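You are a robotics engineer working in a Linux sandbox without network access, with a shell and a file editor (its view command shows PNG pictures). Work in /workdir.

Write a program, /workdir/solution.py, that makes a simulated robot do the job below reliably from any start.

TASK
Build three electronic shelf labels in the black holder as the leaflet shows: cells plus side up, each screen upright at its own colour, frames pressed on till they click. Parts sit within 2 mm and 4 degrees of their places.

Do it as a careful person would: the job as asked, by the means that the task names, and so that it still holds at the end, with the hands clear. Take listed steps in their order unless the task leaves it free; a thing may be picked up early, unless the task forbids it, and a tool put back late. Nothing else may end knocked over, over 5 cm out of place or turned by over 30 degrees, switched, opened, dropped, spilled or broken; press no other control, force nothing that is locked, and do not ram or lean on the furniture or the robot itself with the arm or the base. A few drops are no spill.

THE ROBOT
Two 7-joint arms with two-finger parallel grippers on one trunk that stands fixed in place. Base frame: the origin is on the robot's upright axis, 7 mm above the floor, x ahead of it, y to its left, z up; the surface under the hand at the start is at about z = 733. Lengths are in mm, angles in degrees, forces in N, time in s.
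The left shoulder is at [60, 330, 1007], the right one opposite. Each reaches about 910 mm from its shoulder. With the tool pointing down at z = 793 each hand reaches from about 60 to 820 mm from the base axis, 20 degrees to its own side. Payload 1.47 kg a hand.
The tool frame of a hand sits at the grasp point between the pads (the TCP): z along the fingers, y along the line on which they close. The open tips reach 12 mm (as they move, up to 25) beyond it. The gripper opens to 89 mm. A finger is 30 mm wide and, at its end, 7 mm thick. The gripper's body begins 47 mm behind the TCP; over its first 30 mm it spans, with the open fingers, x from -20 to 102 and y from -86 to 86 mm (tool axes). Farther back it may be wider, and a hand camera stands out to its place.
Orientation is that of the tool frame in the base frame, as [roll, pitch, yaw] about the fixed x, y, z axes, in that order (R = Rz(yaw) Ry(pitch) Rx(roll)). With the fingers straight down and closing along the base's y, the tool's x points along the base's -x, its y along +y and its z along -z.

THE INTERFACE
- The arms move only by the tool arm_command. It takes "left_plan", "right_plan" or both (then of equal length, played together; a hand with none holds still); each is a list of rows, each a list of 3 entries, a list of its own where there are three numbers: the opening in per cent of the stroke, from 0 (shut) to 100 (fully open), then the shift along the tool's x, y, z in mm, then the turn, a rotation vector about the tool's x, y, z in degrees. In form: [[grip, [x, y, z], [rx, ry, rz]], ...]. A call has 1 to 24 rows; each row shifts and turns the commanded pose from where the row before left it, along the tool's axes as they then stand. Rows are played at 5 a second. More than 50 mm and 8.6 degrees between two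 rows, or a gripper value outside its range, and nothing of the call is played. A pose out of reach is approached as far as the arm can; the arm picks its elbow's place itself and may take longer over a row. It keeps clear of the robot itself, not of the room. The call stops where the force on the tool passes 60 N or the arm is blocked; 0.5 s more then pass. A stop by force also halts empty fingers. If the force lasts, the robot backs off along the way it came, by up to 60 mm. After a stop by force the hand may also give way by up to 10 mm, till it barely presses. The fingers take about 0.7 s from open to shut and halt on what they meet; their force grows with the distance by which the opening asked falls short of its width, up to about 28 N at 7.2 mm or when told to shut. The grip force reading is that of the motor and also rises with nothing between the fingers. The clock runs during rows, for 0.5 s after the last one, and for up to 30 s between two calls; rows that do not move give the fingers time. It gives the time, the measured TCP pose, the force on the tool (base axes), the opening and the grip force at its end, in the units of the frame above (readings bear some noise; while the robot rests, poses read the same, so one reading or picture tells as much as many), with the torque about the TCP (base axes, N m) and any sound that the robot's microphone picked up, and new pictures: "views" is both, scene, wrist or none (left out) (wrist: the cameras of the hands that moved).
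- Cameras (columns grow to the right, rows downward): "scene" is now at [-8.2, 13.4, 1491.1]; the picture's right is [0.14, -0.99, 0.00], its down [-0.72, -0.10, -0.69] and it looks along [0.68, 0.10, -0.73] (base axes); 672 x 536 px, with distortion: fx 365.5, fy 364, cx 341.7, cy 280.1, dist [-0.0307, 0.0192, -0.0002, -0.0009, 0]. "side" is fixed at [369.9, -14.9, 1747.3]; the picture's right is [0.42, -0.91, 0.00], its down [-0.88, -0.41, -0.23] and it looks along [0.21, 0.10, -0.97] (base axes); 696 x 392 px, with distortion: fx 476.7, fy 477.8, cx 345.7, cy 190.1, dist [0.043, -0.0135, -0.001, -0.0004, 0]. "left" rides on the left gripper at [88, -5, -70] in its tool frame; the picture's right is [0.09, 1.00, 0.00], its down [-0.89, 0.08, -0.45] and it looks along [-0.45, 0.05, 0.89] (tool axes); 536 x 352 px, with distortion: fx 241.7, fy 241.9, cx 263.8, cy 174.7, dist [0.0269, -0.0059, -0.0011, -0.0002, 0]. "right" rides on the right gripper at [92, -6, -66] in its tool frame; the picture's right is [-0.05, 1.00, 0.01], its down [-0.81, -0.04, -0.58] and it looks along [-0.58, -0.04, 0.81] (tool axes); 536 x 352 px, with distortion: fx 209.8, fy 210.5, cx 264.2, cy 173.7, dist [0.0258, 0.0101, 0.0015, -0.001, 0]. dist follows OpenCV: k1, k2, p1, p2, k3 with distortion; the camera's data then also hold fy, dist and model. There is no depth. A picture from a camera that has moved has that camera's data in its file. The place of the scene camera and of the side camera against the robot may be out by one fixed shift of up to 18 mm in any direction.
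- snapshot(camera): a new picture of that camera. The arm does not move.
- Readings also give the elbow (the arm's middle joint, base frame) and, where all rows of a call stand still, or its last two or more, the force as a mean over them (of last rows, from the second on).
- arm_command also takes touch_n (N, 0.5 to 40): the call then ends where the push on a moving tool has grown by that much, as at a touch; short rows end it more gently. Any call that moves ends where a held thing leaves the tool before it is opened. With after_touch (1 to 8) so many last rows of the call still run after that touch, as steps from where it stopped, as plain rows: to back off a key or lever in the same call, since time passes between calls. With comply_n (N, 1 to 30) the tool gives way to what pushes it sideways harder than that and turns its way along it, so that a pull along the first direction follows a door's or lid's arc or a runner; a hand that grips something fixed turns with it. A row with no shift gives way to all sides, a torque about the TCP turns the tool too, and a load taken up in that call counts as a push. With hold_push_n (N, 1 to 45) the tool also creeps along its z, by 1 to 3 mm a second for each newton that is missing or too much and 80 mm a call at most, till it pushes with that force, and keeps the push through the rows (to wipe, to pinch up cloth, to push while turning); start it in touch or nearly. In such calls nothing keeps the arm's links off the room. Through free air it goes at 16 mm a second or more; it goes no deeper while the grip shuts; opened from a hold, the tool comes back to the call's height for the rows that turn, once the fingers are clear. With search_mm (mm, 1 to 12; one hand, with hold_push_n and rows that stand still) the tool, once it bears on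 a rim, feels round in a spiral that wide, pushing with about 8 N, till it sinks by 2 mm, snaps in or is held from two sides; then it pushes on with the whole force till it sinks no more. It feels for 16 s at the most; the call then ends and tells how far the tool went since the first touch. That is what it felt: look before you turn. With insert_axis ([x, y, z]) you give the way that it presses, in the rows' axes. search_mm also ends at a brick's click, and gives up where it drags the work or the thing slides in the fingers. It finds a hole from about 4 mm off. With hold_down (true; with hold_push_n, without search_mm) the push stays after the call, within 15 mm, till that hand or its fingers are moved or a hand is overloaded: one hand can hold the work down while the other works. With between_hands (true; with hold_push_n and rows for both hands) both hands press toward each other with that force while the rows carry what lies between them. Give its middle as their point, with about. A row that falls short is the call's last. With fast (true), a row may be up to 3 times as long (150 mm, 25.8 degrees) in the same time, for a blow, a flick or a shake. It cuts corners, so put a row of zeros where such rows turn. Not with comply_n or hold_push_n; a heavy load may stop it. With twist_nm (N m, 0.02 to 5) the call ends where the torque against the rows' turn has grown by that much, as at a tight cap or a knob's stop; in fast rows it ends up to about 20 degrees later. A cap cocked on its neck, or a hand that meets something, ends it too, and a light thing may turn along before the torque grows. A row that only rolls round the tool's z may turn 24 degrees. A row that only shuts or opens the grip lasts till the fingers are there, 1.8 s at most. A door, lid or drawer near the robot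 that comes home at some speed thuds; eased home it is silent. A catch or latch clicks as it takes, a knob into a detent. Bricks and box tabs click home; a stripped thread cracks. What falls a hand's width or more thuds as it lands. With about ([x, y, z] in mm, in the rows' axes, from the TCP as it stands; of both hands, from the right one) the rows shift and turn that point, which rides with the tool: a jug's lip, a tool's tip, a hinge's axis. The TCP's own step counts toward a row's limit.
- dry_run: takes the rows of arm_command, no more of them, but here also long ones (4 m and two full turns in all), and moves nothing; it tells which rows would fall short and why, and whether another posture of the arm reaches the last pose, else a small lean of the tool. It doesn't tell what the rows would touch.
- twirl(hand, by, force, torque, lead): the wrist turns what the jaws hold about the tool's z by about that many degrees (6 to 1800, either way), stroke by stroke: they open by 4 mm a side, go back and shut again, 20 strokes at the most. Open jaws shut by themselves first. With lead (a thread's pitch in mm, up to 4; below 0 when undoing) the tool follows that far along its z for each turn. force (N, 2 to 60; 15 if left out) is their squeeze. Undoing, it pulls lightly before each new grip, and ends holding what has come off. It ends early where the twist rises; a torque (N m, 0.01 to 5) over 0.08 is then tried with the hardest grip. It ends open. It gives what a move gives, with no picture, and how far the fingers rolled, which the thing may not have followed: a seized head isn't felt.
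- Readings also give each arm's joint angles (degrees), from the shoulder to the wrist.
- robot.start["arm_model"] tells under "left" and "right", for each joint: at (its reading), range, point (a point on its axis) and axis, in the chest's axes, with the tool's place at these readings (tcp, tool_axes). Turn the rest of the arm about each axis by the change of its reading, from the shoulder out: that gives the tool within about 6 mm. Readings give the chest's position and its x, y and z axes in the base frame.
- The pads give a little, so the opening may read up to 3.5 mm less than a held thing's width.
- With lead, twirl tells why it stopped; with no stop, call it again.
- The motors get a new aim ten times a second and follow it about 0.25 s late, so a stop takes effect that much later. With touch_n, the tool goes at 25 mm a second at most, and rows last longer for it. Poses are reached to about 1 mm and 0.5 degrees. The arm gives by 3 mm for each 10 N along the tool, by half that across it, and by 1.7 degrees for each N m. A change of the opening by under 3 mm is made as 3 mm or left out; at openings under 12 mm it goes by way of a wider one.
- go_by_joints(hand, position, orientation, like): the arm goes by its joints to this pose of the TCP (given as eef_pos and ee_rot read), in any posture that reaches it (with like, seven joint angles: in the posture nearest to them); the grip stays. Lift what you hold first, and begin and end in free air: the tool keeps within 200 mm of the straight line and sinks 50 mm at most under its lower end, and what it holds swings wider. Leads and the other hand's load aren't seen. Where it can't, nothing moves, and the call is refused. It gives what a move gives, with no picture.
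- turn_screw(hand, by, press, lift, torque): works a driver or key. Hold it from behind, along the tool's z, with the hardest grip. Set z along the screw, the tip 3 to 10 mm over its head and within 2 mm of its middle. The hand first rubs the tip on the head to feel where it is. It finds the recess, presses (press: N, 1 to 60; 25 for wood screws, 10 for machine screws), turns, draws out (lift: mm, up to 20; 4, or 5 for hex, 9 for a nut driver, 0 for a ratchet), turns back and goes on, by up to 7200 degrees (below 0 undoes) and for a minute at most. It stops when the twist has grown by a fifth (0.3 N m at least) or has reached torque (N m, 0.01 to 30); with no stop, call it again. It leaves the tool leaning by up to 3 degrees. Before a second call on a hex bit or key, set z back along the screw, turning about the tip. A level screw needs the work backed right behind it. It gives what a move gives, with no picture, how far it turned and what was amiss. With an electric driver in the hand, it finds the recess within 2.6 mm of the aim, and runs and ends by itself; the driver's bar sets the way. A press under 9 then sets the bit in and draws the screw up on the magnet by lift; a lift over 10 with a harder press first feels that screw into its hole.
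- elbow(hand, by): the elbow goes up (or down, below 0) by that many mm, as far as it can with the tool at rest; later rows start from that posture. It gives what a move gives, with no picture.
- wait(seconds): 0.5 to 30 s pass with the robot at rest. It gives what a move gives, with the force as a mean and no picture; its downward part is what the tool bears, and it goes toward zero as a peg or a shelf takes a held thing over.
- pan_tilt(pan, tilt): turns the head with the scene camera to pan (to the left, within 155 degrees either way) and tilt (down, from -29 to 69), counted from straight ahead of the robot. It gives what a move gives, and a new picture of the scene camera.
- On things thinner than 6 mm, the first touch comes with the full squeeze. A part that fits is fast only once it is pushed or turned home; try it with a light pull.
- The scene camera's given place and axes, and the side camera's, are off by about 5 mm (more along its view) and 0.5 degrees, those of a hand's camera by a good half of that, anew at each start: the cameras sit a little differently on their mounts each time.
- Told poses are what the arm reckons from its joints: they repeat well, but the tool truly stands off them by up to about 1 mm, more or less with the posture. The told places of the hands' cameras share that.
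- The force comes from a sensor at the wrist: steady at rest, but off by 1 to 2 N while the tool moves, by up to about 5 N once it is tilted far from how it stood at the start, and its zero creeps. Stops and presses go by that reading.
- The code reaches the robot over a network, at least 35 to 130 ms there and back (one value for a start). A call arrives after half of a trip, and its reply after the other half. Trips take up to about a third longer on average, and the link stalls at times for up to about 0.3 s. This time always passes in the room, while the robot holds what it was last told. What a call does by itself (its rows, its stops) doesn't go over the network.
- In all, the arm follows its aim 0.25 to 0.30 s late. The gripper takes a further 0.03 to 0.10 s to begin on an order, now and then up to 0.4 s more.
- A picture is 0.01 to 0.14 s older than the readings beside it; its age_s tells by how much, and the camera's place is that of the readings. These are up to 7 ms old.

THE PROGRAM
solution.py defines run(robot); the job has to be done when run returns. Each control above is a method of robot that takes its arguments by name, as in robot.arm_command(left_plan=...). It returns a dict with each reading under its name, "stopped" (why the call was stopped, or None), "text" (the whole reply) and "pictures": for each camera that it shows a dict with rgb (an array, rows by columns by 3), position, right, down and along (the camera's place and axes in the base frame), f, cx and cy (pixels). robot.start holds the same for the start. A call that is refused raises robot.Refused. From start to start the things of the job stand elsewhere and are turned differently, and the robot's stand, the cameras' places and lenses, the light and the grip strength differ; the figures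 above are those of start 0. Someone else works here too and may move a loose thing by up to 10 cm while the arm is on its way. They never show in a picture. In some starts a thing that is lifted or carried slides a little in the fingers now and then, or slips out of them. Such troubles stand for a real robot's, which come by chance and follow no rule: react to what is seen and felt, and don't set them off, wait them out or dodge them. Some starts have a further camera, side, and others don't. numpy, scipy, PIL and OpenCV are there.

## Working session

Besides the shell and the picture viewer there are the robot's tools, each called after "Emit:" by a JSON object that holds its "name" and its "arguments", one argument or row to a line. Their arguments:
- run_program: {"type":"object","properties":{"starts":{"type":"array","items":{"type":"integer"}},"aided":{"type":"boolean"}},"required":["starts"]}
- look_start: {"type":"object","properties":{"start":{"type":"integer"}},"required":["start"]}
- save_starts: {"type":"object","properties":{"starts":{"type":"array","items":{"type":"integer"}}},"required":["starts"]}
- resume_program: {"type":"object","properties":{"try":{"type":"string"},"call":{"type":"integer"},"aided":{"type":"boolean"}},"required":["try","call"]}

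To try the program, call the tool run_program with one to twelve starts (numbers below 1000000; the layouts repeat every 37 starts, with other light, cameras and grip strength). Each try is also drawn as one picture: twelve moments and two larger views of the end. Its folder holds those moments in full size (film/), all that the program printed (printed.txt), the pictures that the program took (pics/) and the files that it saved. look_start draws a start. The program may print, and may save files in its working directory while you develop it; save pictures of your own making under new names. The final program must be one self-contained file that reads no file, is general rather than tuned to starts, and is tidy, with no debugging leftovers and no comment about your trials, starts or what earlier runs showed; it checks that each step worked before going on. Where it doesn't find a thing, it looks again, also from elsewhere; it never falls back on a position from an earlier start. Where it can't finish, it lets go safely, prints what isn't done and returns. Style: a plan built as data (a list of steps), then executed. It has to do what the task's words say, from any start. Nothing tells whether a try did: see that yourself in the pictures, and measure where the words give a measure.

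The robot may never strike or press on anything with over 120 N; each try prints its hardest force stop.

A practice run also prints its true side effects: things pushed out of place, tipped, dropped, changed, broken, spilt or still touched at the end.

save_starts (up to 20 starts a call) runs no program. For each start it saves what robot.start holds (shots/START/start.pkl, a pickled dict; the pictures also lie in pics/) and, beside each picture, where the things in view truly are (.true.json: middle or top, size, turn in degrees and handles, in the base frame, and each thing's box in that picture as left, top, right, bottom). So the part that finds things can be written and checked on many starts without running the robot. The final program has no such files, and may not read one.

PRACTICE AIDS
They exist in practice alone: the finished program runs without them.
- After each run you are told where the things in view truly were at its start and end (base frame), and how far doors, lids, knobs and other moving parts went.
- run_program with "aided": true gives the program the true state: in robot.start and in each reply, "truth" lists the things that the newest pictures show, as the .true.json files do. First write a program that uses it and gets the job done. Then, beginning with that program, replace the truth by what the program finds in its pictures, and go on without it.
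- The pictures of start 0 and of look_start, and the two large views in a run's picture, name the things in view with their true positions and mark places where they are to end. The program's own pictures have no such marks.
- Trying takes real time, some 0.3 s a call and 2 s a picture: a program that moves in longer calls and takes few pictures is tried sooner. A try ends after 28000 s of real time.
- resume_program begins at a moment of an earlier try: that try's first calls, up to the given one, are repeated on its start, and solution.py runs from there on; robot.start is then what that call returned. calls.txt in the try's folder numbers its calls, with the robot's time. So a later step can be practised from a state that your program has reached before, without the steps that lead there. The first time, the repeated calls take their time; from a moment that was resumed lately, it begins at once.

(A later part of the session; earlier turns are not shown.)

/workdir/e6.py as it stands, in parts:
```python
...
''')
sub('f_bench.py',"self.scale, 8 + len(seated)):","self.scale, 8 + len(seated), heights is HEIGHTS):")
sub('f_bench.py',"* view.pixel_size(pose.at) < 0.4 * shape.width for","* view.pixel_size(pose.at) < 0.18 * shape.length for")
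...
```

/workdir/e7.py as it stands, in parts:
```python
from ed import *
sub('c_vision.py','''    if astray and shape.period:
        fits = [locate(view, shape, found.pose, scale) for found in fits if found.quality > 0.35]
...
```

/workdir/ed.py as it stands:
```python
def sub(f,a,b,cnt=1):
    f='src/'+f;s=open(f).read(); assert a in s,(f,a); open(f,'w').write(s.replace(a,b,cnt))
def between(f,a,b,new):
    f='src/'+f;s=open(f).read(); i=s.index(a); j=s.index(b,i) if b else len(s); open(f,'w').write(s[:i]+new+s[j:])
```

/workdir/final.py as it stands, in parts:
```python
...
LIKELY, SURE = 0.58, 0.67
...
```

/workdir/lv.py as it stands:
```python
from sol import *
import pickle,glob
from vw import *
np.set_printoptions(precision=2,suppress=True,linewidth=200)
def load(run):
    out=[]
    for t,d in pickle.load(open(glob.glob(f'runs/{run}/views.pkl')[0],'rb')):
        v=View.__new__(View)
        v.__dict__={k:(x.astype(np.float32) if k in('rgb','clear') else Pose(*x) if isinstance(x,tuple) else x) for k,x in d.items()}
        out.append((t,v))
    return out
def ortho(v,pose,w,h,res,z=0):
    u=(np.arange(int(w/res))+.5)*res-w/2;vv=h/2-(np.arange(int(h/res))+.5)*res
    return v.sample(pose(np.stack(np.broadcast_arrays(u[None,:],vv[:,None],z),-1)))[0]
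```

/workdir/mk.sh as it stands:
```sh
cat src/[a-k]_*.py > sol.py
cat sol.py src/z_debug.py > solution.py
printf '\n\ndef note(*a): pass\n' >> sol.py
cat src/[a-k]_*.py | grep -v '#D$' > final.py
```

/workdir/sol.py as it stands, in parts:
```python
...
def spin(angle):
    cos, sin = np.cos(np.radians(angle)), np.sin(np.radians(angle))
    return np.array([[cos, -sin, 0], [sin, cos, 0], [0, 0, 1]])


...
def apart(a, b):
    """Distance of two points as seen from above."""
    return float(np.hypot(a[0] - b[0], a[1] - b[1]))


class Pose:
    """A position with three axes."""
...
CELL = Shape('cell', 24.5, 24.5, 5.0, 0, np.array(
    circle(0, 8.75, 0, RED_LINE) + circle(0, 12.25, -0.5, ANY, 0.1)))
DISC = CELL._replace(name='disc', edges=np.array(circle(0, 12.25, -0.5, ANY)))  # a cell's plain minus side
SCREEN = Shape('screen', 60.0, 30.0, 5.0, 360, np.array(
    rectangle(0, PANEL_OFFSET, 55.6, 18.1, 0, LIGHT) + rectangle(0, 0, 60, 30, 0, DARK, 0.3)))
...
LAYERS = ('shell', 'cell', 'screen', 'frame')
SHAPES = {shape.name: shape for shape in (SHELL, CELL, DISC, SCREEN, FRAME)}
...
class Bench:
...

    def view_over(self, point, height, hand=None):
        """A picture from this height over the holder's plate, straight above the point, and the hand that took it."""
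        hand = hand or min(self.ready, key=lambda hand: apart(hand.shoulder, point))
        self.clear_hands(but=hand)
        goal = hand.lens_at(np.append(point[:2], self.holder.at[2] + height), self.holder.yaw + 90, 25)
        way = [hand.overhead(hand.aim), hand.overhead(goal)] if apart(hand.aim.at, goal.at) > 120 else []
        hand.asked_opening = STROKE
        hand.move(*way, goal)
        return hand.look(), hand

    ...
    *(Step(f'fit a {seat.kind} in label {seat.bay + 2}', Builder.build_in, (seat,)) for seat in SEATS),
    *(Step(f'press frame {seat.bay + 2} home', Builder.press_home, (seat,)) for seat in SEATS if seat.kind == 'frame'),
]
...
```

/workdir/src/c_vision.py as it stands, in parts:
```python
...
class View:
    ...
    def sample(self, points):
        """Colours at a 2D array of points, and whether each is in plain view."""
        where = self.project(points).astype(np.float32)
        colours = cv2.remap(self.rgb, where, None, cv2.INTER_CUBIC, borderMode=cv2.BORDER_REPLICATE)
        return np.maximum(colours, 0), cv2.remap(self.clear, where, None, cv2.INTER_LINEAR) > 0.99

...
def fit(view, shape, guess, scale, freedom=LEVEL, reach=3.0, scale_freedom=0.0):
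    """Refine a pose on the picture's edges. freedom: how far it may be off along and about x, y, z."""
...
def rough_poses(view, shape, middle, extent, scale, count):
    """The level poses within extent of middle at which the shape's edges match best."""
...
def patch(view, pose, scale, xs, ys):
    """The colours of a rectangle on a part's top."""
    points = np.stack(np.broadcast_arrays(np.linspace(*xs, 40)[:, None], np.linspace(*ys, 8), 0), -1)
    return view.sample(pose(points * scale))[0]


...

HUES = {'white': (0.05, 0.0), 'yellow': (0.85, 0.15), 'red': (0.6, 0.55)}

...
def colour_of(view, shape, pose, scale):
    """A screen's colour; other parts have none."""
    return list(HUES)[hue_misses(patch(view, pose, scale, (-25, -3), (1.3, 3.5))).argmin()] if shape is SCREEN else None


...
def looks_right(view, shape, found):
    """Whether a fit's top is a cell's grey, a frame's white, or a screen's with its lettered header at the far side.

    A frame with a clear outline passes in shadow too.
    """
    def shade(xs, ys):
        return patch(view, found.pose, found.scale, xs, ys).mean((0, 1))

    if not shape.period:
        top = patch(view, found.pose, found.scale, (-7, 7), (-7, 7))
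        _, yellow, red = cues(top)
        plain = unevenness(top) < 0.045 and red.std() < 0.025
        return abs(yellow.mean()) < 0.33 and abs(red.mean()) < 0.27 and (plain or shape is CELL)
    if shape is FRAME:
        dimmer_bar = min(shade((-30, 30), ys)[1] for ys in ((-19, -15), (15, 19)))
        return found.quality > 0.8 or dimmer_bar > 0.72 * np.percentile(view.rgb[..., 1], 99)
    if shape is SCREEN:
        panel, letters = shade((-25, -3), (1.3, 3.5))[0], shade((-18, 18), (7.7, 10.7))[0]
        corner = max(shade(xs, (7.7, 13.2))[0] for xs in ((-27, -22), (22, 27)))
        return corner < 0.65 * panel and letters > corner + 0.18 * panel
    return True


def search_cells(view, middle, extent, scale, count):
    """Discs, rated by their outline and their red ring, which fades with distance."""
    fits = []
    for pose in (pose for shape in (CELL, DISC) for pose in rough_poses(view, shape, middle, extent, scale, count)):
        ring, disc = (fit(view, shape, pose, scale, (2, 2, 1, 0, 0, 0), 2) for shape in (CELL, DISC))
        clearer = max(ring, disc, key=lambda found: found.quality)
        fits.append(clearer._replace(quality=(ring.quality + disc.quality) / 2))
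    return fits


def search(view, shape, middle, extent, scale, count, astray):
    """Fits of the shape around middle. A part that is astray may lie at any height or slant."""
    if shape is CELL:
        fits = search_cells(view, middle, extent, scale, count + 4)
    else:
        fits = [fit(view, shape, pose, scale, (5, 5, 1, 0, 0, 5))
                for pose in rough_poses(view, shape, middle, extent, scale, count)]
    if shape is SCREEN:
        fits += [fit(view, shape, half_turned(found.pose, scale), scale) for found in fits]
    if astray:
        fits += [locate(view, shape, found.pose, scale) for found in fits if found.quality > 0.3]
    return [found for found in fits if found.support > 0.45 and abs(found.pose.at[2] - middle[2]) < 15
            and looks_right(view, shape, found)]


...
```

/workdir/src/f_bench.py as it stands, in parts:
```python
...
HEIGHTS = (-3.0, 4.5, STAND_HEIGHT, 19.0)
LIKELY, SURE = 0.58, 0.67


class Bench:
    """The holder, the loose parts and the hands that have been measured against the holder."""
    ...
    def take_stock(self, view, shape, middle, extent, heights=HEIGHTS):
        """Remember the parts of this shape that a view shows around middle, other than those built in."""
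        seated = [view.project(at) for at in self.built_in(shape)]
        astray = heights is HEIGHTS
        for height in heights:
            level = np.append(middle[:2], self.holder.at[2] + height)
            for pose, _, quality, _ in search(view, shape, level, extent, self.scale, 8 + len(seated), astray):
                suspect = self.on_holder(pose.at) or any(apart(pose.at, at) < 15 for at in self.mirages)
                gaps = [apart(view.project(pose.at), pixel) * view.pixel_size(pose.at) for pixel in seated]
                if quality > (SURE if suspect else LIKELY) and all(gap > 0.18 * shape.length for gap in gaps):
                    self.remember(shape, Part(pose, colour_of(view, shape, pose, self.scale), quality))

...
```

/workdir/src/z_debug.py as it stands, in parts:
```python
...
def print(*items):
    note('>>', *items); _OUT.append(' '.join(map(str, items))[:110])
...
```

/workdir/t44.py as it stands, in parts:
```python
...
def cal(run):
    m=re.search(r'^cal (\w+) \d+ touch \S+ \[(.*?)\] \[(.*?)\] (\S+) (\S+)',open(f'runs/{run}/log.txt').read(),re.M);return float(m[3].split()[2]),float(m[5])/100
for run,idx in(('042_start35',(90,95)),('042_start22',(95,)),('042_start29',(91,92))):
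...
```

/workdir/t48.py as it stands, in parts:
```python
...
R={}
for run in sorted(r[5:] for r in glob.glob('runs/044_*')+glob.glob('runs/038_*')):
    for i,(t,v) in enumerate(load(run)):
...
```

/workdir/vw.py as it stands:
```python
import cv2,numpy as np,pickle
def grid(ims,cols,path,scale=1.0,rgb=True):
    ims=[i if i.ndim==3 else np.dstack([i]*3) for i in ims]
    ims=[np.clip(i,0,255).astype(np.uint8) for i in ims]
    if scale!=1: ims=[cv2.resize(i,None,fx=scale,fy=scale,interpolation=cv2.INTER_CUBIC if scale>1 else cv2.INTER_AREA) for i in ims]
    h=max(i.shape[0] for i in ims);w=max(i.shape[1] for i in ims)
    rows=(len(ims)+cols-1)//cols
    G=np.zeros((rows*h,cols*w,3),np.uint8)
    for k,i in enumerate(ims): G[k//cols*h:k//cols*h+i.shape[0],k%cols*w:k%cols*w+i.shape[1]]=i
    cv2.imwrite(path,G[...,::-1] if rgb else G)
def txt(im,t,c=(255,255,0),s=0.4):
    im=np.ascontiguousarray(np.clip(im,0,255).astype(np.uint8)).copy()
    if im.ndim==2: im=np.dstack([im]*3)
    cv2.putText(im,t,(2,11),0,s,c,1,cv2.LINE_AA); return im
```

View /workdir/v/a.png

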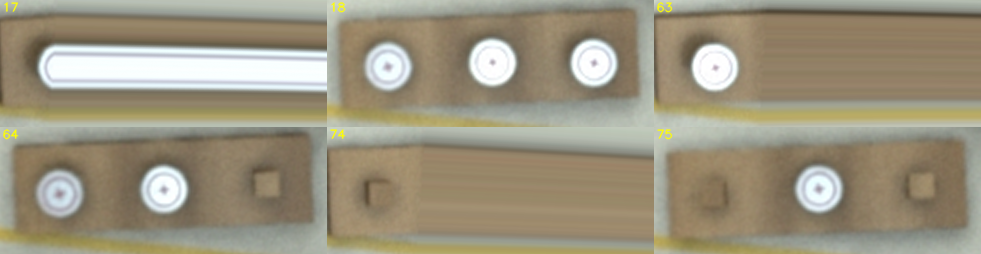

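```bash
cd /workdir && ls runs/047_start128 && cat > t50.py <<'E'
from lv import *
import re,sys
from multiprocessing import Pool
def work(run):
    L=open(f'runs/{run}/log.txt').read()
    true=[[float(x) for x in m.split()[:2]] for m in re.findall(r'leg \w+ cost .*? twist \S+ \[(.*?)\] .*\n(?:    off.*\n)*  \[view.*\n  confirm 0\.[89].*\n(?:.*\n){1,5}?  grip',L[L.index('fit a cell'):L.index('fit a screen')])]
    rows=[]
    for i,(t,v) in enumerate(load(run)):
        c=v.ctx
        if t!='view_over' or 'seat' in c: continue
        H=Pose(*c['holder']);k=c['scale'];mid=np.append(v.camera.at[:2],H.at[2]+12)
        for pose in [p for s in(CELL,DISC) for p in rough_poses(v,s,mid,290,k,12)]:
            ring,disc=(fit(v,s,pose,k,(2,2,1,0,0,0),2) for s in(CELL,DISC));b=max(ring,disc,key=lambda f:f.quality)
            if b.support>0.45 and looks_right(v,CELL,b):
                d=[apart(b.pose.at,q) for q in true]
                rows.append((run,i,ring.quality,disc.quality,int(np.argmin(d)) if min(d)<8 else -1,b.pose.at[:2].round().tolist()))
    return run,true,rows
R=Pool(2).map(work,sorted(r[5:] for r in glob.glob('runs/04[47]_*')+glob.glob('runs/038_*')))
pickle.dump(R,open('ce.pkl','wb'))
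E
OMP_NUM_THREADS=1 timeout 570 python t50.py; cat > t51.py <<'E'
import pickle,numpy as np
R=pickle.load(open('ce.pkl','rb'))
for name,f in(('mean',lambda r,d:(r+d)/2),('new',lambda r,d:max((r+d)/2,.72*d+.28*r))):
    best=[];false=[]
    for run,true,rows in R:
        best+=[(round(float(max([f(*r[2:4]) for r in rows if r[4]==j],default=0)),2),run[9:]) for j in range(len(true))]
        F={}
        for r in rows:
            if r[4]<0 and f(*r[2:4])>.58: F[tuple(np.round(np.array(r[5])/25))]=(run[:3],run[9:],r[1],round(float(r[2]),2),round(float(r[3]),2),r[5])
        false+=F.values()
    print(name,len(best),sorted(best)[:14]);print(len(false),false if name=='new' else '')
E
python t51.py
```

```text
calls.txt
film
film.png
log.txt
pics
printed.txt
solution.py
views.pkl
mean 204 [(0.49, '128'), (0.5, '128'), (0.55, '128'), (0.62, '66'), (0.63, '134'), (0.65, '114'), (0.66, '114'), (0.68, '134'), (0.68, '134'), (0.68, '28'), (0.7, '114'), (0.71, '66'), (0.71, '69'), (0.73, '66')]
5 
new 204 [(0.66, '128'), (0.66, '66'), (0.68, '128'), (0.71, '128'), (0.73, '28'), (0.78, '114'), (0.78, '66'), (0.79, '134'), (0.79, '61'), (0.79, '66'), (0.8, '114'), (0.82, '134'), (0.82, '134'), (0.83, '114')]
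70 [('038', '48', 17, 0.23, 0.72, [449.0, -31.0]), ('038', '49', 14, 0.42, 0.68, [689.0, 324.0]), ('038', '49', 17, 0.17, 0.79, [546.0, -82.0]), ('038', '49', 18, 0.25, 0.75, [557.0, -563.0]), ('038', '49', 18, 0.12, 0.8, [648.0, -575.0]), ('038', '52', 14, 0.5, 0.62, [575.0, -76.0]), ('038', '54', 14, 0.62, 0.63, [576.0, -72.0]), ('038', '54', 14, 0.09, 0.78, [488.0, 88.0]), ('038', '54', 16, 0.1, 0.95, [480.0, 210.0]), ('038', '54', 16, 0.09, 0.86, [484.0, 182.0]), ('038', '54', 17, 0.13, 0.85, [480.0, 80.0]), ('038', '54', 17, 0.1, 0.77, [454.0, -15.0]), ('038', '55', 14, 0.43, 0.69, [542.0, 447.0]), ('038', '55', 14, 0.08, 0.81, [446.0, 231.0]), ('038', '55', 15, 0.08, 0.79, [481.0, 104.0]), ('038', '56', 14, 0.15, 0.79, [563.0, 202.0]), ('038', '56', 15, 0.22, 0.82, [507.0, 2.0]), ('038', '60', 17, 0.08, 0.81, [373.0, -128.0]), ('038', '68', 14, 0.08, 0.79, [469.0, 161.0]), ('038', '68', 16, 0.08, 0.78, [505.0, -73.0]), ('038', '69', 16, 0.12, 0.77, [535.0, -41.0]), ('038', '69', 15, 0.21, 0.75, [563.0, 52.0]), ('038', '69', 17, 0.1, 0.79, [531.0, -240.0]), ('044', '100', 14, 0.09, 0.79, [420.0, 109.0]), ('044', '100', 16, 0.16, 0.8, [475.0, 56.0]), ('044', '59', 16, 0.18, 0.74, [370.0, -162.0]), ('044', '59', 17, 0.07, 0.78, [422.0, -244.0]), ('044', '59', 18, 0.08, 0.85, [408.0, -374.0]), ('044', '61', 15, 0.08, 0.8, [461.0, 29.0]), ('044', '63', 15, 0.37, 0.68, [584.0, 347.0]), ('044', '63', 14, 0.21, 0.75, [421.0, 109.0]), ('044', '63', 14, 0.21, 0.83, [431.0, 135.0]), ('044', '63', 18, 0.09, 0.8, [423.0, -360.0]), ('044', '64', 18, 0.16, 0.77, [430.0, -278.0]), ('044', '66', 18, 0.5, 0.62, [548.0, -93.0]), ('044', '71', 15, 0.45, 0.66, [562.0, 359.0]), ('044', '71', 16, 0.13, 0.76, [443.0, 27.0]), ('044', '72', 15, 0.09, 0.89, [536.0, 162.0]), ('044', '72', 16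, 0.13, 0.77, [472.0, 54.0]), ('044', '72', 16, 0.2, 0.77, [538.0, 155.0]), ('044', '73', 18, 0.07, 0.83, [606.0, -131.0]), ('044', '91', 16, 0.08, 0.85, [480.0, 82.0]), ('044', '91', 17, 0.16, 0.86, [454.0, 9.0]), ('047', '111', 14, 0.15, 0.76, [485.0, 158.0]), ('047', '111', 14, 0.21, 0.76, [483.0, 132.0]), ('047', '114', 18, 0.58, 0.68, [657.0, -61.0]), ('047', '122', 15, 0.08, 0.8, [457.0, 74.0]), ('047', '122', 15, 0.08, 0.81, [438.0, -45.0]), ('047', '122', 16, 0.12, 0.83, [505.0, 200.0]), ('047', '122', 17, 0.07, 0.8, [454.0, 62.0]), ('047', '123', 17, 0.12, 0.76, [546.0, -82.0]), ('047', '123', 17, 0.11, 0.79, [531.0, -103.0]), ('047', '123', 18, 0.34, 0.77, [556.0, -563.0]), ('047', '123', 18, 0.25, 0.75, [648.0, -575.0]), ('047', '126', 14, 0.43, 0.74, [571.0, 433.0]), ('047', '126', 14, 0.11, 0.78, [490.0, 206.0]), ('047', '126', 15, 0.09, 0.83, [483.0, 205.0]), ('047', '126', 17, 0.09, 0.84, [471.0, -27.0]), ('047', '126', 16, 0.07, 0.81, [481.0, 224.0]), ('047', '128', 14, 0.12, 0.79, [487.0, 89.0]), ('047', '129', 15, 0.42, 0.69, [553.0, 449.0]), ('047', '142', 18, 0.09, 0.79, [511.0, -50.0]), ('047', '142', 18, 0.57, 0.6, [674.0, -57.0]), ('047', '143', 17, 0.11, 0.8, [531.0, -240.0]), ('047', '143', 17, 0.11, 0.78, [559.0, 64.0]), ('047', '147', 14, 0.16, 0.78, [440.0, 346.0]), ('047', '147', 15, 0.1, 0.79, [457.0, 249.0]), ('047', '147', 17, 0.07, 0.8, [467.0, 156.0]), ('047', '147', 15, 0.2, 0.8, [464.0, 167.0]), ('047', '147', 16, 0.08, 0.82, [477.0, 134.0])]
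```

```bash
cd /workdir && python - <<'E'
s=open('t50.py').read()
s=s.replace("b.pose.at[:2].round().tolist()))","b.pose.at[:2].round().tolist(),np.median(patch(v,b.pose,k,(-6,6),(-6,6))[...,1])/np.percentile(v.rgb[...,1],99),patch(v,b.pose,k,(-1.2,1.2),(-1.2,1.2))[...,1].mean()/np.median(patch(v,b.pose,k,(-6,6),(-6,6))[...,1])))")
open('t50.py','w').write(s)
E
OMP_NUM_THREADS=1 timeout 570 python t50.py; python - <<'E'
import pickle,numpy as np
R=pickle.load(open('ce.pkl','rb'))
rows=[r for _,_,rs in R for r in rs]
np.set_printoptions(precision=2,suppress=True)
new=lambda r:.72*r[3]+.28*r[2]
T=np.array([r[6:8] for r in rows if r[4]>=0 and new(r)>.58 and (r[2]+r[3])/2<.62]);print(len(T),np.percentile(T,[0,2,10,50,90,100],axis=0).T)
F=[r for r in rows if r[4]<0 and new(r)>.58];print(len(F),np.percentile([r[6:8] for r in F],[0,2,10,50,90,100],axis=0).T)
for r in F:
    if r[6]>.62: print(r[0],r[1],r[5],np.array(r[2:4]+r[6:8]))
E
```

```text
7 [[0.75 0.75 0.75 0.84 1.   1.  ]
 [0.69 0.69 0.71 0.73 0.76 0.79]]
84 [[0.07 0.08 0.39 0.52 0.65 1.08]
 [0.07 0.13 0.68 0.97 1.1  1.38]]
038_start52 14 [575.0, -76.0] [0.5  0.62 0.67 0.9 ]
038_start54 14 [576.0, -72.0] [0.62 0.63 0.69 0.84]
044_start59 17 [422.0, -244.0] [0.07 0.78 0.98 0.13]
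044_start59 18 [408.0, -374.0] [0.08 0.85 0.7  0.16]
044_start63 14 [572.0, 349.0] [0.46 0.69 0.63 1.01]
044_start66 18 [548.0, -93.0] [0.5  0.62 0.69 0.87]
044_start73 18 [606.0, -131.0] [0.07 0.83 1.08 0.13]
047_start114 18 [657.0, -61.0] [0.57 0.67 0.69 0.88]
047_start114 18 [657.0, -61.0] [0.58 0.68 0.69 0.89]
047_start142 18 [674.0, -57.0] [0.57 0.6  0.66 0.83]
```

```bash
cd /workdir && python - <<'E'
from ed import *
sub('c_vision.py','''HUES = {''','''def whiteness(view, colours):
    """How light a patch is against the lightest things in the picture."""
    return colours[..., 1].mean() / np.percentile(view.rgb[..., 1], 99)


HUES = {''')
sub('c_vision.py','''        dimmer_bar = min(shade((-30, 30), ys)[1] for ys in ((-19, -15), (15, 19)))
        return found.quality > 0.8 or dimmer_bar > 0.72 * np.percentile(view.rgb[..., 1], 99)
''','''        return found.quality > 0.8 or all(whiteness(view, shade((-30, 30), ys)) > 0.72 for ys in ((-19, -15), (15, 19)))
''')
sub('c_vision.py','which fades with distance."""','which fades with distance and counts less in glare."""')
sub('c_vision.py','''        fits.append(clearer._replace(quality=(ring.quality + disc.quality) / 2))
''','''        glaring = clearer is disc and whiteness(view, patch(view, disc.pose, scale, (-6, 6), (-6, 6))) > 0.7
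        share = 0.28 if glaring else 0.5
        fits.append(clearer._replace(quality=share * ring.quality + (1 - share) * disc.quality))
''')
E
sh mk.sh; awk 'length>120' final.py; cat > t52.py <<'E'
from lv import *
from multiprocessing import Pool
TR={r:t for r,t,_ in pickle.load(open('ce.pkl','rb'))}
def work(run):
    true=TR[run];best=[0]*len(true);false=[]
    for i,(t,v) in enumerate(load(run)):
        c=v.ctx
        if t!='view_over' or 'seat' in c: continue
        H=Pose(*c['holder']);k=c['scale'];mid=np.append(v.camera.at[:2],H.at[2]+12)
        for f in search(v,CELL,mid,290,k,8,False):
            d=[apart(f.pose.at,q) for q in true];j=int(np.argmin(d))
            if d[j]<8: best[j]=max(best[j],f.quality)
            elif f.quality>LIKELY: false.append((run[9:],f.pose.at[:2].round().tolist(),round(float(f.quality),2)))
    return [(round(float(b),2),run[9:]) for b in best],false
R=Pool(2).map(work,sorted(TR))
print(sorted(sum((r[0] for r in R),[]))[:10]);print(sum((r[1] for r in R),[]))
E
OMP_NUM_THREADS=1 timeout 570 python t52.py
```

```text
[(0.66, '128'), (0.66, '66'), (0.68, '128'), (0.71, '128'), (0.73, '28'), (0.78, '114'), (0.78, '66'), (0.79, '134'), (0.79, '61'), (0.79, '66')]
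[('54', [576.0, -72.0], 0.63), ('59', [422.0, -244.0], 0.58), ('73', [606.0, -131.0], 0.62), ('114', [657.0, -61.0], 0.62), ('114', [657.0, -61.0], 0.63), ('126', [571.0, 433.0], 0.59), ('129', [542.0, 447.0], 0.59), ('129', [542.0, 447.0], 0.59), ('142', [674.0, -57.0], 0.59)]
```

```bash
cd /workdir && python - <<'E'
import re,glob,numpy as np,collections
S=collections.defaultdict(list)
for r in glob.glob('runs/04[47]_*')+glob.glob('runs/038_*'):
    L=open(r+'/log.txt').read();n=r.split('start')[1]
    for k in('shell','screen','frame'):
        q=[p[3] for p in eval(re.search(f'^{k} seen (.*)',L,re.M)[1])]+[0]*3
        S['seen '+k]+=[(x,n) for x in q[:3]]
    kind=''
    for l in L.split('\n'):
        if l.startswith('fit a'): kind=l.split()[2]
        m=re.match(r'  (confirm|near|in hand) (\S+)',l)
        if m: S[m[1]+' '+kind].append((float(m[2]),n))
        m=re.match(r'  SEATED (\w+) (\S+)',l)
        if m: S['seated '+m[1]].append((float(m[2]),n))
        m=re.match(r'cal \w+ (\d)',l)
        if m: S['cal'].append((int(m[1]),n))
        m=re.match(r'holder .*\] \S+ \S+ \[(.*)\] \{',l)
        if m: S['holder'].append((round(min(eval(m[1])),2),n))
for k in sorted(S): print(k,len(S[k]),' '.join('%s(%s)'%x for x in sorted(S[k])[:8]))
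E
```

```text
cal 68 5(73) 6(100) 6(100) 6(111) 6(111) 6(114) 6(114) 6(122)
confirm cell 213 0.29(128) 0.36(128) 0.44(128) 0.93(69) 0.94(128) 0.94(134) 0.94(69) 0.95(122)
confirm frame 106 0.02(66) 0.21(28) 0.77(49) 0.81(123) 0.81(72) 0.83(123) 0.84(122) 0.84(60)
confirm screen 118 0.59(91) 0.69(129) 0.89(123) 0.89(128) 0.89(49) 0.9(60) 0.92(134) 0.92(60)
confirm shell 108 0.01(68) 0.05(69) 0.06(100) 0.08(130) 0.11(54) 0.19(91) 0.72(72) 0.75(69)
holder 34 0.61(147) 0.77(87) 0.8(61) 0.81(111) 0.81(73) 0.83(128) 0.83(134) 0.84(126)
in hand cell 407 0.93(54) 0.94(100) 0.94(114) 0.94(114) 0.94(128) 0.94(128) 0.94(128) 0.94(134)
in hand frame 206 0.51(48) 0.52(128) 0.53(55) 0.53(62) 0.56(28) 0.58(114) 0.6(128) 0.6(143)
in hand screen 200 0.75(114) 0.75(114) 0.89(147) 0.91(143) 0.92(111) 0.92(128) 0.92(129) 0.92(142)
in hand shell 206 0.62(48) 0.64(114) 0.65(48) 0.69(100) 0.7(48) 0.7(62) 0.71(73) 0.71(73)
near cell 210 0.92(28) 0.93(123) 0.93(28) 0.93(66) 0.93(66) 0.93(66) 0.93(68) 0.93(68)
near frame 100 0.58(129) 0.63(129) 0.64(48) 0.65(134) 0.66(49) 0.66(49) 0.66(60) 0.66(91)
near screen 116 0.81(114) 0.86(128) 0.87(134) 0.89(60) 0.91(62) 0.92(142) 0.93(123) 0.95(114)
near shell 102 0.73(69) 0.75(48) 0.76(100) 0.76(48) 0.76(71) 0.77(49) 0.78(123) 0.78(28)
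seated cell 401 0.72(122) 0.79(147) 0.83(122) 0.86(147) 0.86(71) 0.87(143) 0.88(128) 0.88(147)
seated frame 198 0.76(61) 0.77(61) 0.77(62) 0.77(62) 0.78(55) 0.78(61) 0.79(128) 0.79(48)
seated screen 200 0.67(123) 0.68(114) 0.7(128) 0.7(49) 0.7(61) 0.71(134) 0.71(61) 0.72(114)
seated shell 102 0.9(48) 0.9(64) 0.91(73) 0.91(73) 0.92(143) 0.92(62) 0.93(28) 0.93(48)
seen frame 102 0.73(52) 0.79(126) 0.8(68) 0.8(71) 0.81(55) 0.82(111) 0.82(128) 0.82(129)
seen screen 102 0(54) 0(91) 0.71(134) 0.71(54) 0.71(73) 0.72(128) 0.72(130) 0.72(48)
seen shell 102 0.71(48) 0.75(28) 0.76(28) 0.76(55) 0.77(28) 0.78(122) 0.8(126) 0.8(142)
```

```bash
cd /workdir; grep -h "^screen seen" runs/038_start54/log.txt runs/044_start91/log.txt runs/047_start134/log.txt runs/044_start73/log.txt runs/047_start130/log.txt | cut -c1-200; n=$(grep -n "confirm 0.59" runs/044_start91/log.txt | cut -d: -f1); sed -n "$((n-3)),$((n+6))p" runs/044_start91/log.txt | cut -c1-140; cat > t53.py <<'E'
from lv import *
ims=[]
for run,xy,yaw in(('038_start54',(576,-51),79),('044_start91',(576,-51),79)):
    for i,(t,v) in enumerate(load(run)):
        c=v.ctx
        if t!='view_over' or 'seat' in c: continue
        H=Pose(*c['holder']);k=c['scale'];p=Pose((*xy,H.at[2]+12.5),spin(yaw))
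        if not v.sample(p.at[None,None])[1].all(): continue
        f=fit(v,SCREEN,p,k);sh=lambda xs,ys:patch(v,f.pose,k,xs,ys).mean((0,1))[0]
        panel,letters=sh((-25,-3),(1.3,3.5)),sh((-18,18),(7.7,10.7));corner=max(sh(xs,(7.7,13.2)) for xs in((-27,-22),(22,27)))
        print(run,i,'q%.2f s%.2f'%(f.quality,f.support),looks_right(v,SCREEN,f),'corner %.2f letters %.2f'%(corner/panel,(letters-corner)/panel))
        ims.append(txt(ortho(v,p,90,60,0.4),f'{run[9:]}:{i}'))
grid(ims,4,'v/a.png')
E
python t53.py
```

```text
screen seen [(597.0, -155.0, 'white', 0.98), (576.0, -51.0, 'red', 0.71)]
screen seen [(596.0, -156.0, 'white', 0.98), (575.0, -51.0, 'red', 0.77)]
screen seen [(563.0, 50.0, 'yellow', 0.98), (572.0, -59.0, 'red', 0.85)]
screen seen [(540.0, -126.0, 'yellow', 0.99), (523.0, -220.0, 'white', 0.96), (563.0, -29.0, 'red', 0.71)]
screen seen [(596.0, 217.0, 'yellow', 0.99), (575.0, 315.0, 'white', 0.98), (618.0, 125.0, 'red', 0.71)]
screen seen [(604.0, 44.0, 'yellow', 0.98), (618.0, 151.0, 'white', 0.96), (587.0, -53.0, 'red', 0.72)]
fit a screen in label 3 660.70
  leg right cost 1.66 lean 20.00 twist 139.66 [572.03 -58.98 757.86] [ 681.46 -140.13  771.34]
  [view 80] approach 670.70
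  confirm 0.59 [-5.54 -1.88 11.76] h 12.14 0.00
  leg right cost 1.67 lean 20.00 twist 140.50 [576.18 -49.99 769.39] [ 681.46 -140.13  771.34]
  [view 81] approach 692.50
  confirm 0.98 [-0.11  0.02 -0.05] h 11.70 0.00
  [view 82] approach 695.70
  near 0.98 [ 0.09 -0.07  0.08]
  grip 0.05 [-0.6 -1.2 -0.2] depth 4.53
038_start54 14 q0.61 s0.53 True corner 0.32 letters 0.61
038_start54 15 q0.72 s0.62 True corner 0.39 letters 0.50
038_start54 16 q0.74 s0.67 True corner 0.41 letters 0.53
038_start54 17 q0.74 s0.64 True corner 0.37 letters 0.58
044_start91 14 q0.77 s0.67 True corner 0.29 letters 0.60
044_start91 15 q0.72 s0.62 True corner 0.39 letters 0.46
044_start91 16 q0.68 s0.62 True corner 0.41 letters 0.52
044_start91 17 q0.72 s0.63 True corner 0.41 letters 0.52
```

View /workdir/v/a.png

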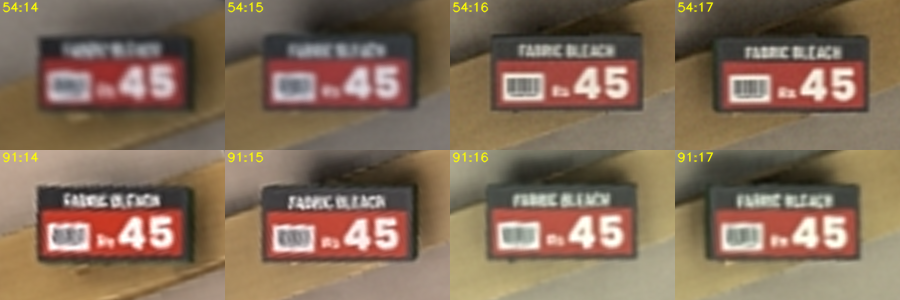

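```bash
cd /workdir && sed -i 's/(576,-51),79/(564,49),99/g' t53.py && python - <<'E'
s=open('t53.py').read()
s=s.replace("        ims.append(","        print('   ',colour_of(v,SCREEN,f.pose,k),[(n,(q.at-p.at)[:2].round().tolist(),round(q.yaw)) for n,q in enumerate(rough_poses(v,SCREEN,np.append(v.camera.at[:2],p.at[2]),290,k,30)) if apart(q.at,xy)<25],'d',round(apart(v.camera.at,xy)))\n        ims.append(")
open('t53.py','w').write(s)
E
python t53.py
```

```text
038_start54 15 q0.89 s0.77 True corner 0.29 letters 0.37
    yellow [(12, [-0.0, -1.0], 102), (26, [-8.0, -20.0], 84)] d 105
038_start54 16 q0.96 s0.83 True corner 0.28 letters 0.39
    yellow [(17, [-0.0, 3.0], 96)] d 86
038_start54 17 q0.99 s0.62 True corner 0.25 letters 0.42
    yellow [(27, [-6.0, -0.0], 90)] d 255
038_start54 18 q0.96 s0.68 True corner 0.21 letters 0.45
    yellow [] d 300
044_start91 14 q0.99 s0.44 True corner 0.60 letters 0.59
    white [] d 174
044_start91 15 q0.98 s0.85 True corner 0.32 letters 0.36
    yellow [(18, [-1.0, 1.0], 96)] d 105
044_start91 16 q0.97 s0.84 True corner 0.30 letters 0.39
    yellow [(12, [-1.0, -0.0], 96)] d 90
044_start91 17 q0.98 s0.85 True corner 0.27 letters 0.40
    yellow [(14, [0.0, -2.0], 102)] d 259
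044_start91 18 q0.96 s0.81 True corner 0.21 letters 0.46
    yellow [] d 305
```

View /workdir/v/a.png

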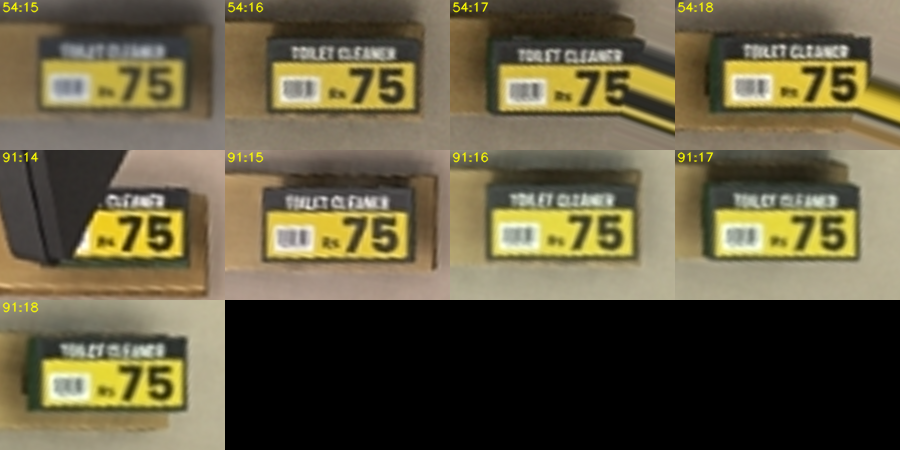

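```bash
cd /workdir && cat > t54.py <<'E'
from lv import *
import re
from multiprocessing import Pool
def work(run):
    L=open(f'runs/{run}/log.txt').read();out=[]
    V=[v for t,v in load(run) if t=='view_over' and 'seat' not in v.ctx]
    marks=[L.index(m) for m in('fit a shell','fit a cell','fit a screen','fit a frame','press frame')]
    for j,kind in enumerate(LAYERS):
        if kind=='cell': continue
        true=[p[:2] for p in eval(re.search(f'^{kind} seen (.*)',L,re.M)[1])[:3]]
        if len(true)<3: true.append((564,49))
        ranks=[[] for _ in true]
        for v in V:
            H=Pose(*v.ctx['holder']);R=rough_poses(v,SHAPES[kind],np.append(v.camera.at[:2],H.at[2]+12*(kind=='screen')),290,v.ctx['scale'],40)
            for r,q in zip(ranks,true): r.append(next((n for n,p in enumerate(R) if apart(p.at,q)<10),99))
        out+=[(kind,*sorted(r)[:2],run[9:]) for r in ranks]
    return out
R=sum(Pool(2).map(work,sorted(r[5:] for r in glob.glob('runs/04[47]_*')+glob.glob('runs/038_*'))),[])
for k in('shell','screen','frame'): print(k,sorted((r[1:] for r in R if r[0]==k),reverse=True)[:14])
E
OMP_NUM_THREADS=1 timeout 570 python t54.py
```

```text
shell [(1, 2, '111'), (1, 1, '72'), (1, 1, '69'), (1, 1, '62'), (1, 1, '60'), (1, 1, '56'), (1, 1, '55'), (1, 1, '54'), (1, 1, '48'), (1, 1, '142'), (1, 1, '134'), (1, 1, '130'), (1, 1, '129'), (1, 1, '128')]
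screen [(12, 18, '54'), (12, 14, '91'), (6, 6, '66'), (4, 4, '55'), (2, 9, '55'), (2, 2, '73'), (1, 7, '100'), (1, 6, '71'), (1, 6, '59'), (1, 5, '129'), (1, 4, '142'), (1, 2, '87'), (1, 2, '68'), (1, 2, '64')]
frame [(2, 2, '91'), (2, 2, '66'), (2, 2, '54'), (2, 2, '52'), (2, 2, '28'), (2, 2, '147'), (2, 2, '134'), (1, 2, '73'), (1, 2, '68'), (1, 2, '60'), (1, 2, '56'), (1, 2, '48'), (1, 2, '130'), (1, 2, '128')]
```

```bash
cd /workdir && python - <<'E'
from ed import *
sub('c_vision.py','''def search(view, shape, middle, extent, scale, count, astray):
    """Fits of the shape around middle. A part that is astray may lie at any height or slant."""
    if shape is CELL:
        fits = search_cells(view, middle, extent, scale, count + 4)''','''def search(view, shape, middle, extent, scale, count, astray):
    """Fits of the shape around middle. A part that is astray may lie at any height or slant."""
    if shape is CELL:
        fits = search_cells(view, middle, extent, scale, count)''')
sub('f_bench.py','''LIKELY, SURE = 0.58, 0.67
''','''CANDIDATES = {'shell': 8, 'cell': 12, 'disc': 8, 'screen': 20, 'frame': 8}
LIKELY, SURE = 0.58, 0.67
''')
sub('f_bench.py','''        astray = heights is HEIGHTS
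''','''        count, astray = CANDIDATES[shape.name] + len(seated), heights is HEIGHTS
''')
sub('f_bench.py','self.scale, 8 + len(seated), astray)','self.scale, count, astray)')
E
sh mk.sh; cat > t55.py <<'E'
from lv import *
from multiprocessing import Pool
import time
def work(run):
    b=Bench.__new__(Bench);b.loose={k:[] for k in SHAPES};b.filled=set();b.mirages=[];t0=time.time()
    for t,v in load(run):
        if t=='view_over' and 'seat' not in v.ctx:
            b.holder=Pose(*v.ctx['holder']);b.scale=v.ctx['scale'];b.take_stock(v,SCREEN,v.camera.at,290,(12,))
    return run[9:],' '.join(p.colour[0]+'%.2f'%p.quality for p in b.loose['screen']),round(time.time()-t0)
print(Pool(2).map(work,sorted(r[5:] for r in glob.glob('runs/04[47]_*')+glob.glob('runs/038_*'))))
E
OMP_NUM_THREADS=1 timeout 570 python t55.py
```

```text
[('28', 'w0.99 y0.98 r0.73', 3), ('48', 'w0.99 y0.99 r0.72', 3), ('49', 'w0.99 y0.98 r0.72', 3), ('52', 'w0.98 y0.96 r0.80', 3), ('54', 'w0.98 y0.93 r0.73', 4), ('55', 'y0.98 w0.97 r0.87', 3), ('56', 'w0.99 y0.98 r0.74', 3), ('60', 'y0.97 w0.97 r0.77', 3), ('68', 'w0.99 y0.94 r0.72', 3), ('69', 'w0.99 y0.99 r0.77', 3), ('100', 'y0.98 w0.98 r0.83', 3), ('59', 'y0.99 w0.99 r0.76', 3), ('61', 'w0.99 y0.98 r0.72', 3), ('62', 'w0.95 y0.94 r0.74', 3), ('63', 'w0.99 y0.99 r0.74', 3), ('64', 'w0.99 y0.99 r0.75', 3), ('66', 'w0.98 y0.91 r0.78', 3), ('71', 'y0.98 w0.97 r0.75', 3), ('72', 'w0.99 y0.98 r0.80', 3), ('73', 'y0.99 w0.98 r0.71', 3), ('87', 'y0.98 w0.98 r0.76', 3), ('91', 'w0.98 y0.98 r0.78', 4), ('111', 'y0.99 w0.98 r0.83', 4), ('114', 'w0.97 y0.96 r0.75', 3), ('122', 'y0.99 w0.99 r0.78', 3), ('123', 'w0.99 y0.97 r0.80', 3), ('126', 'w0.98 y0.98 r0.81', 4), ('128', 'w0.94 y0.90 r0.72', 4), ('129', 'y0.98 w0.95 r0.73', 3), ('130', 'y0.98 w0.96 r0.73',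 3), ('134', 'y0.99 w0.96 r0.70', 3), ('142', 'w0.99 y0.95 r0.76', 3), ('143', 'w0.99 y0.97 r0.79', 3), ('147', 'y0.99 w0.99 r0.74', 4)]
```

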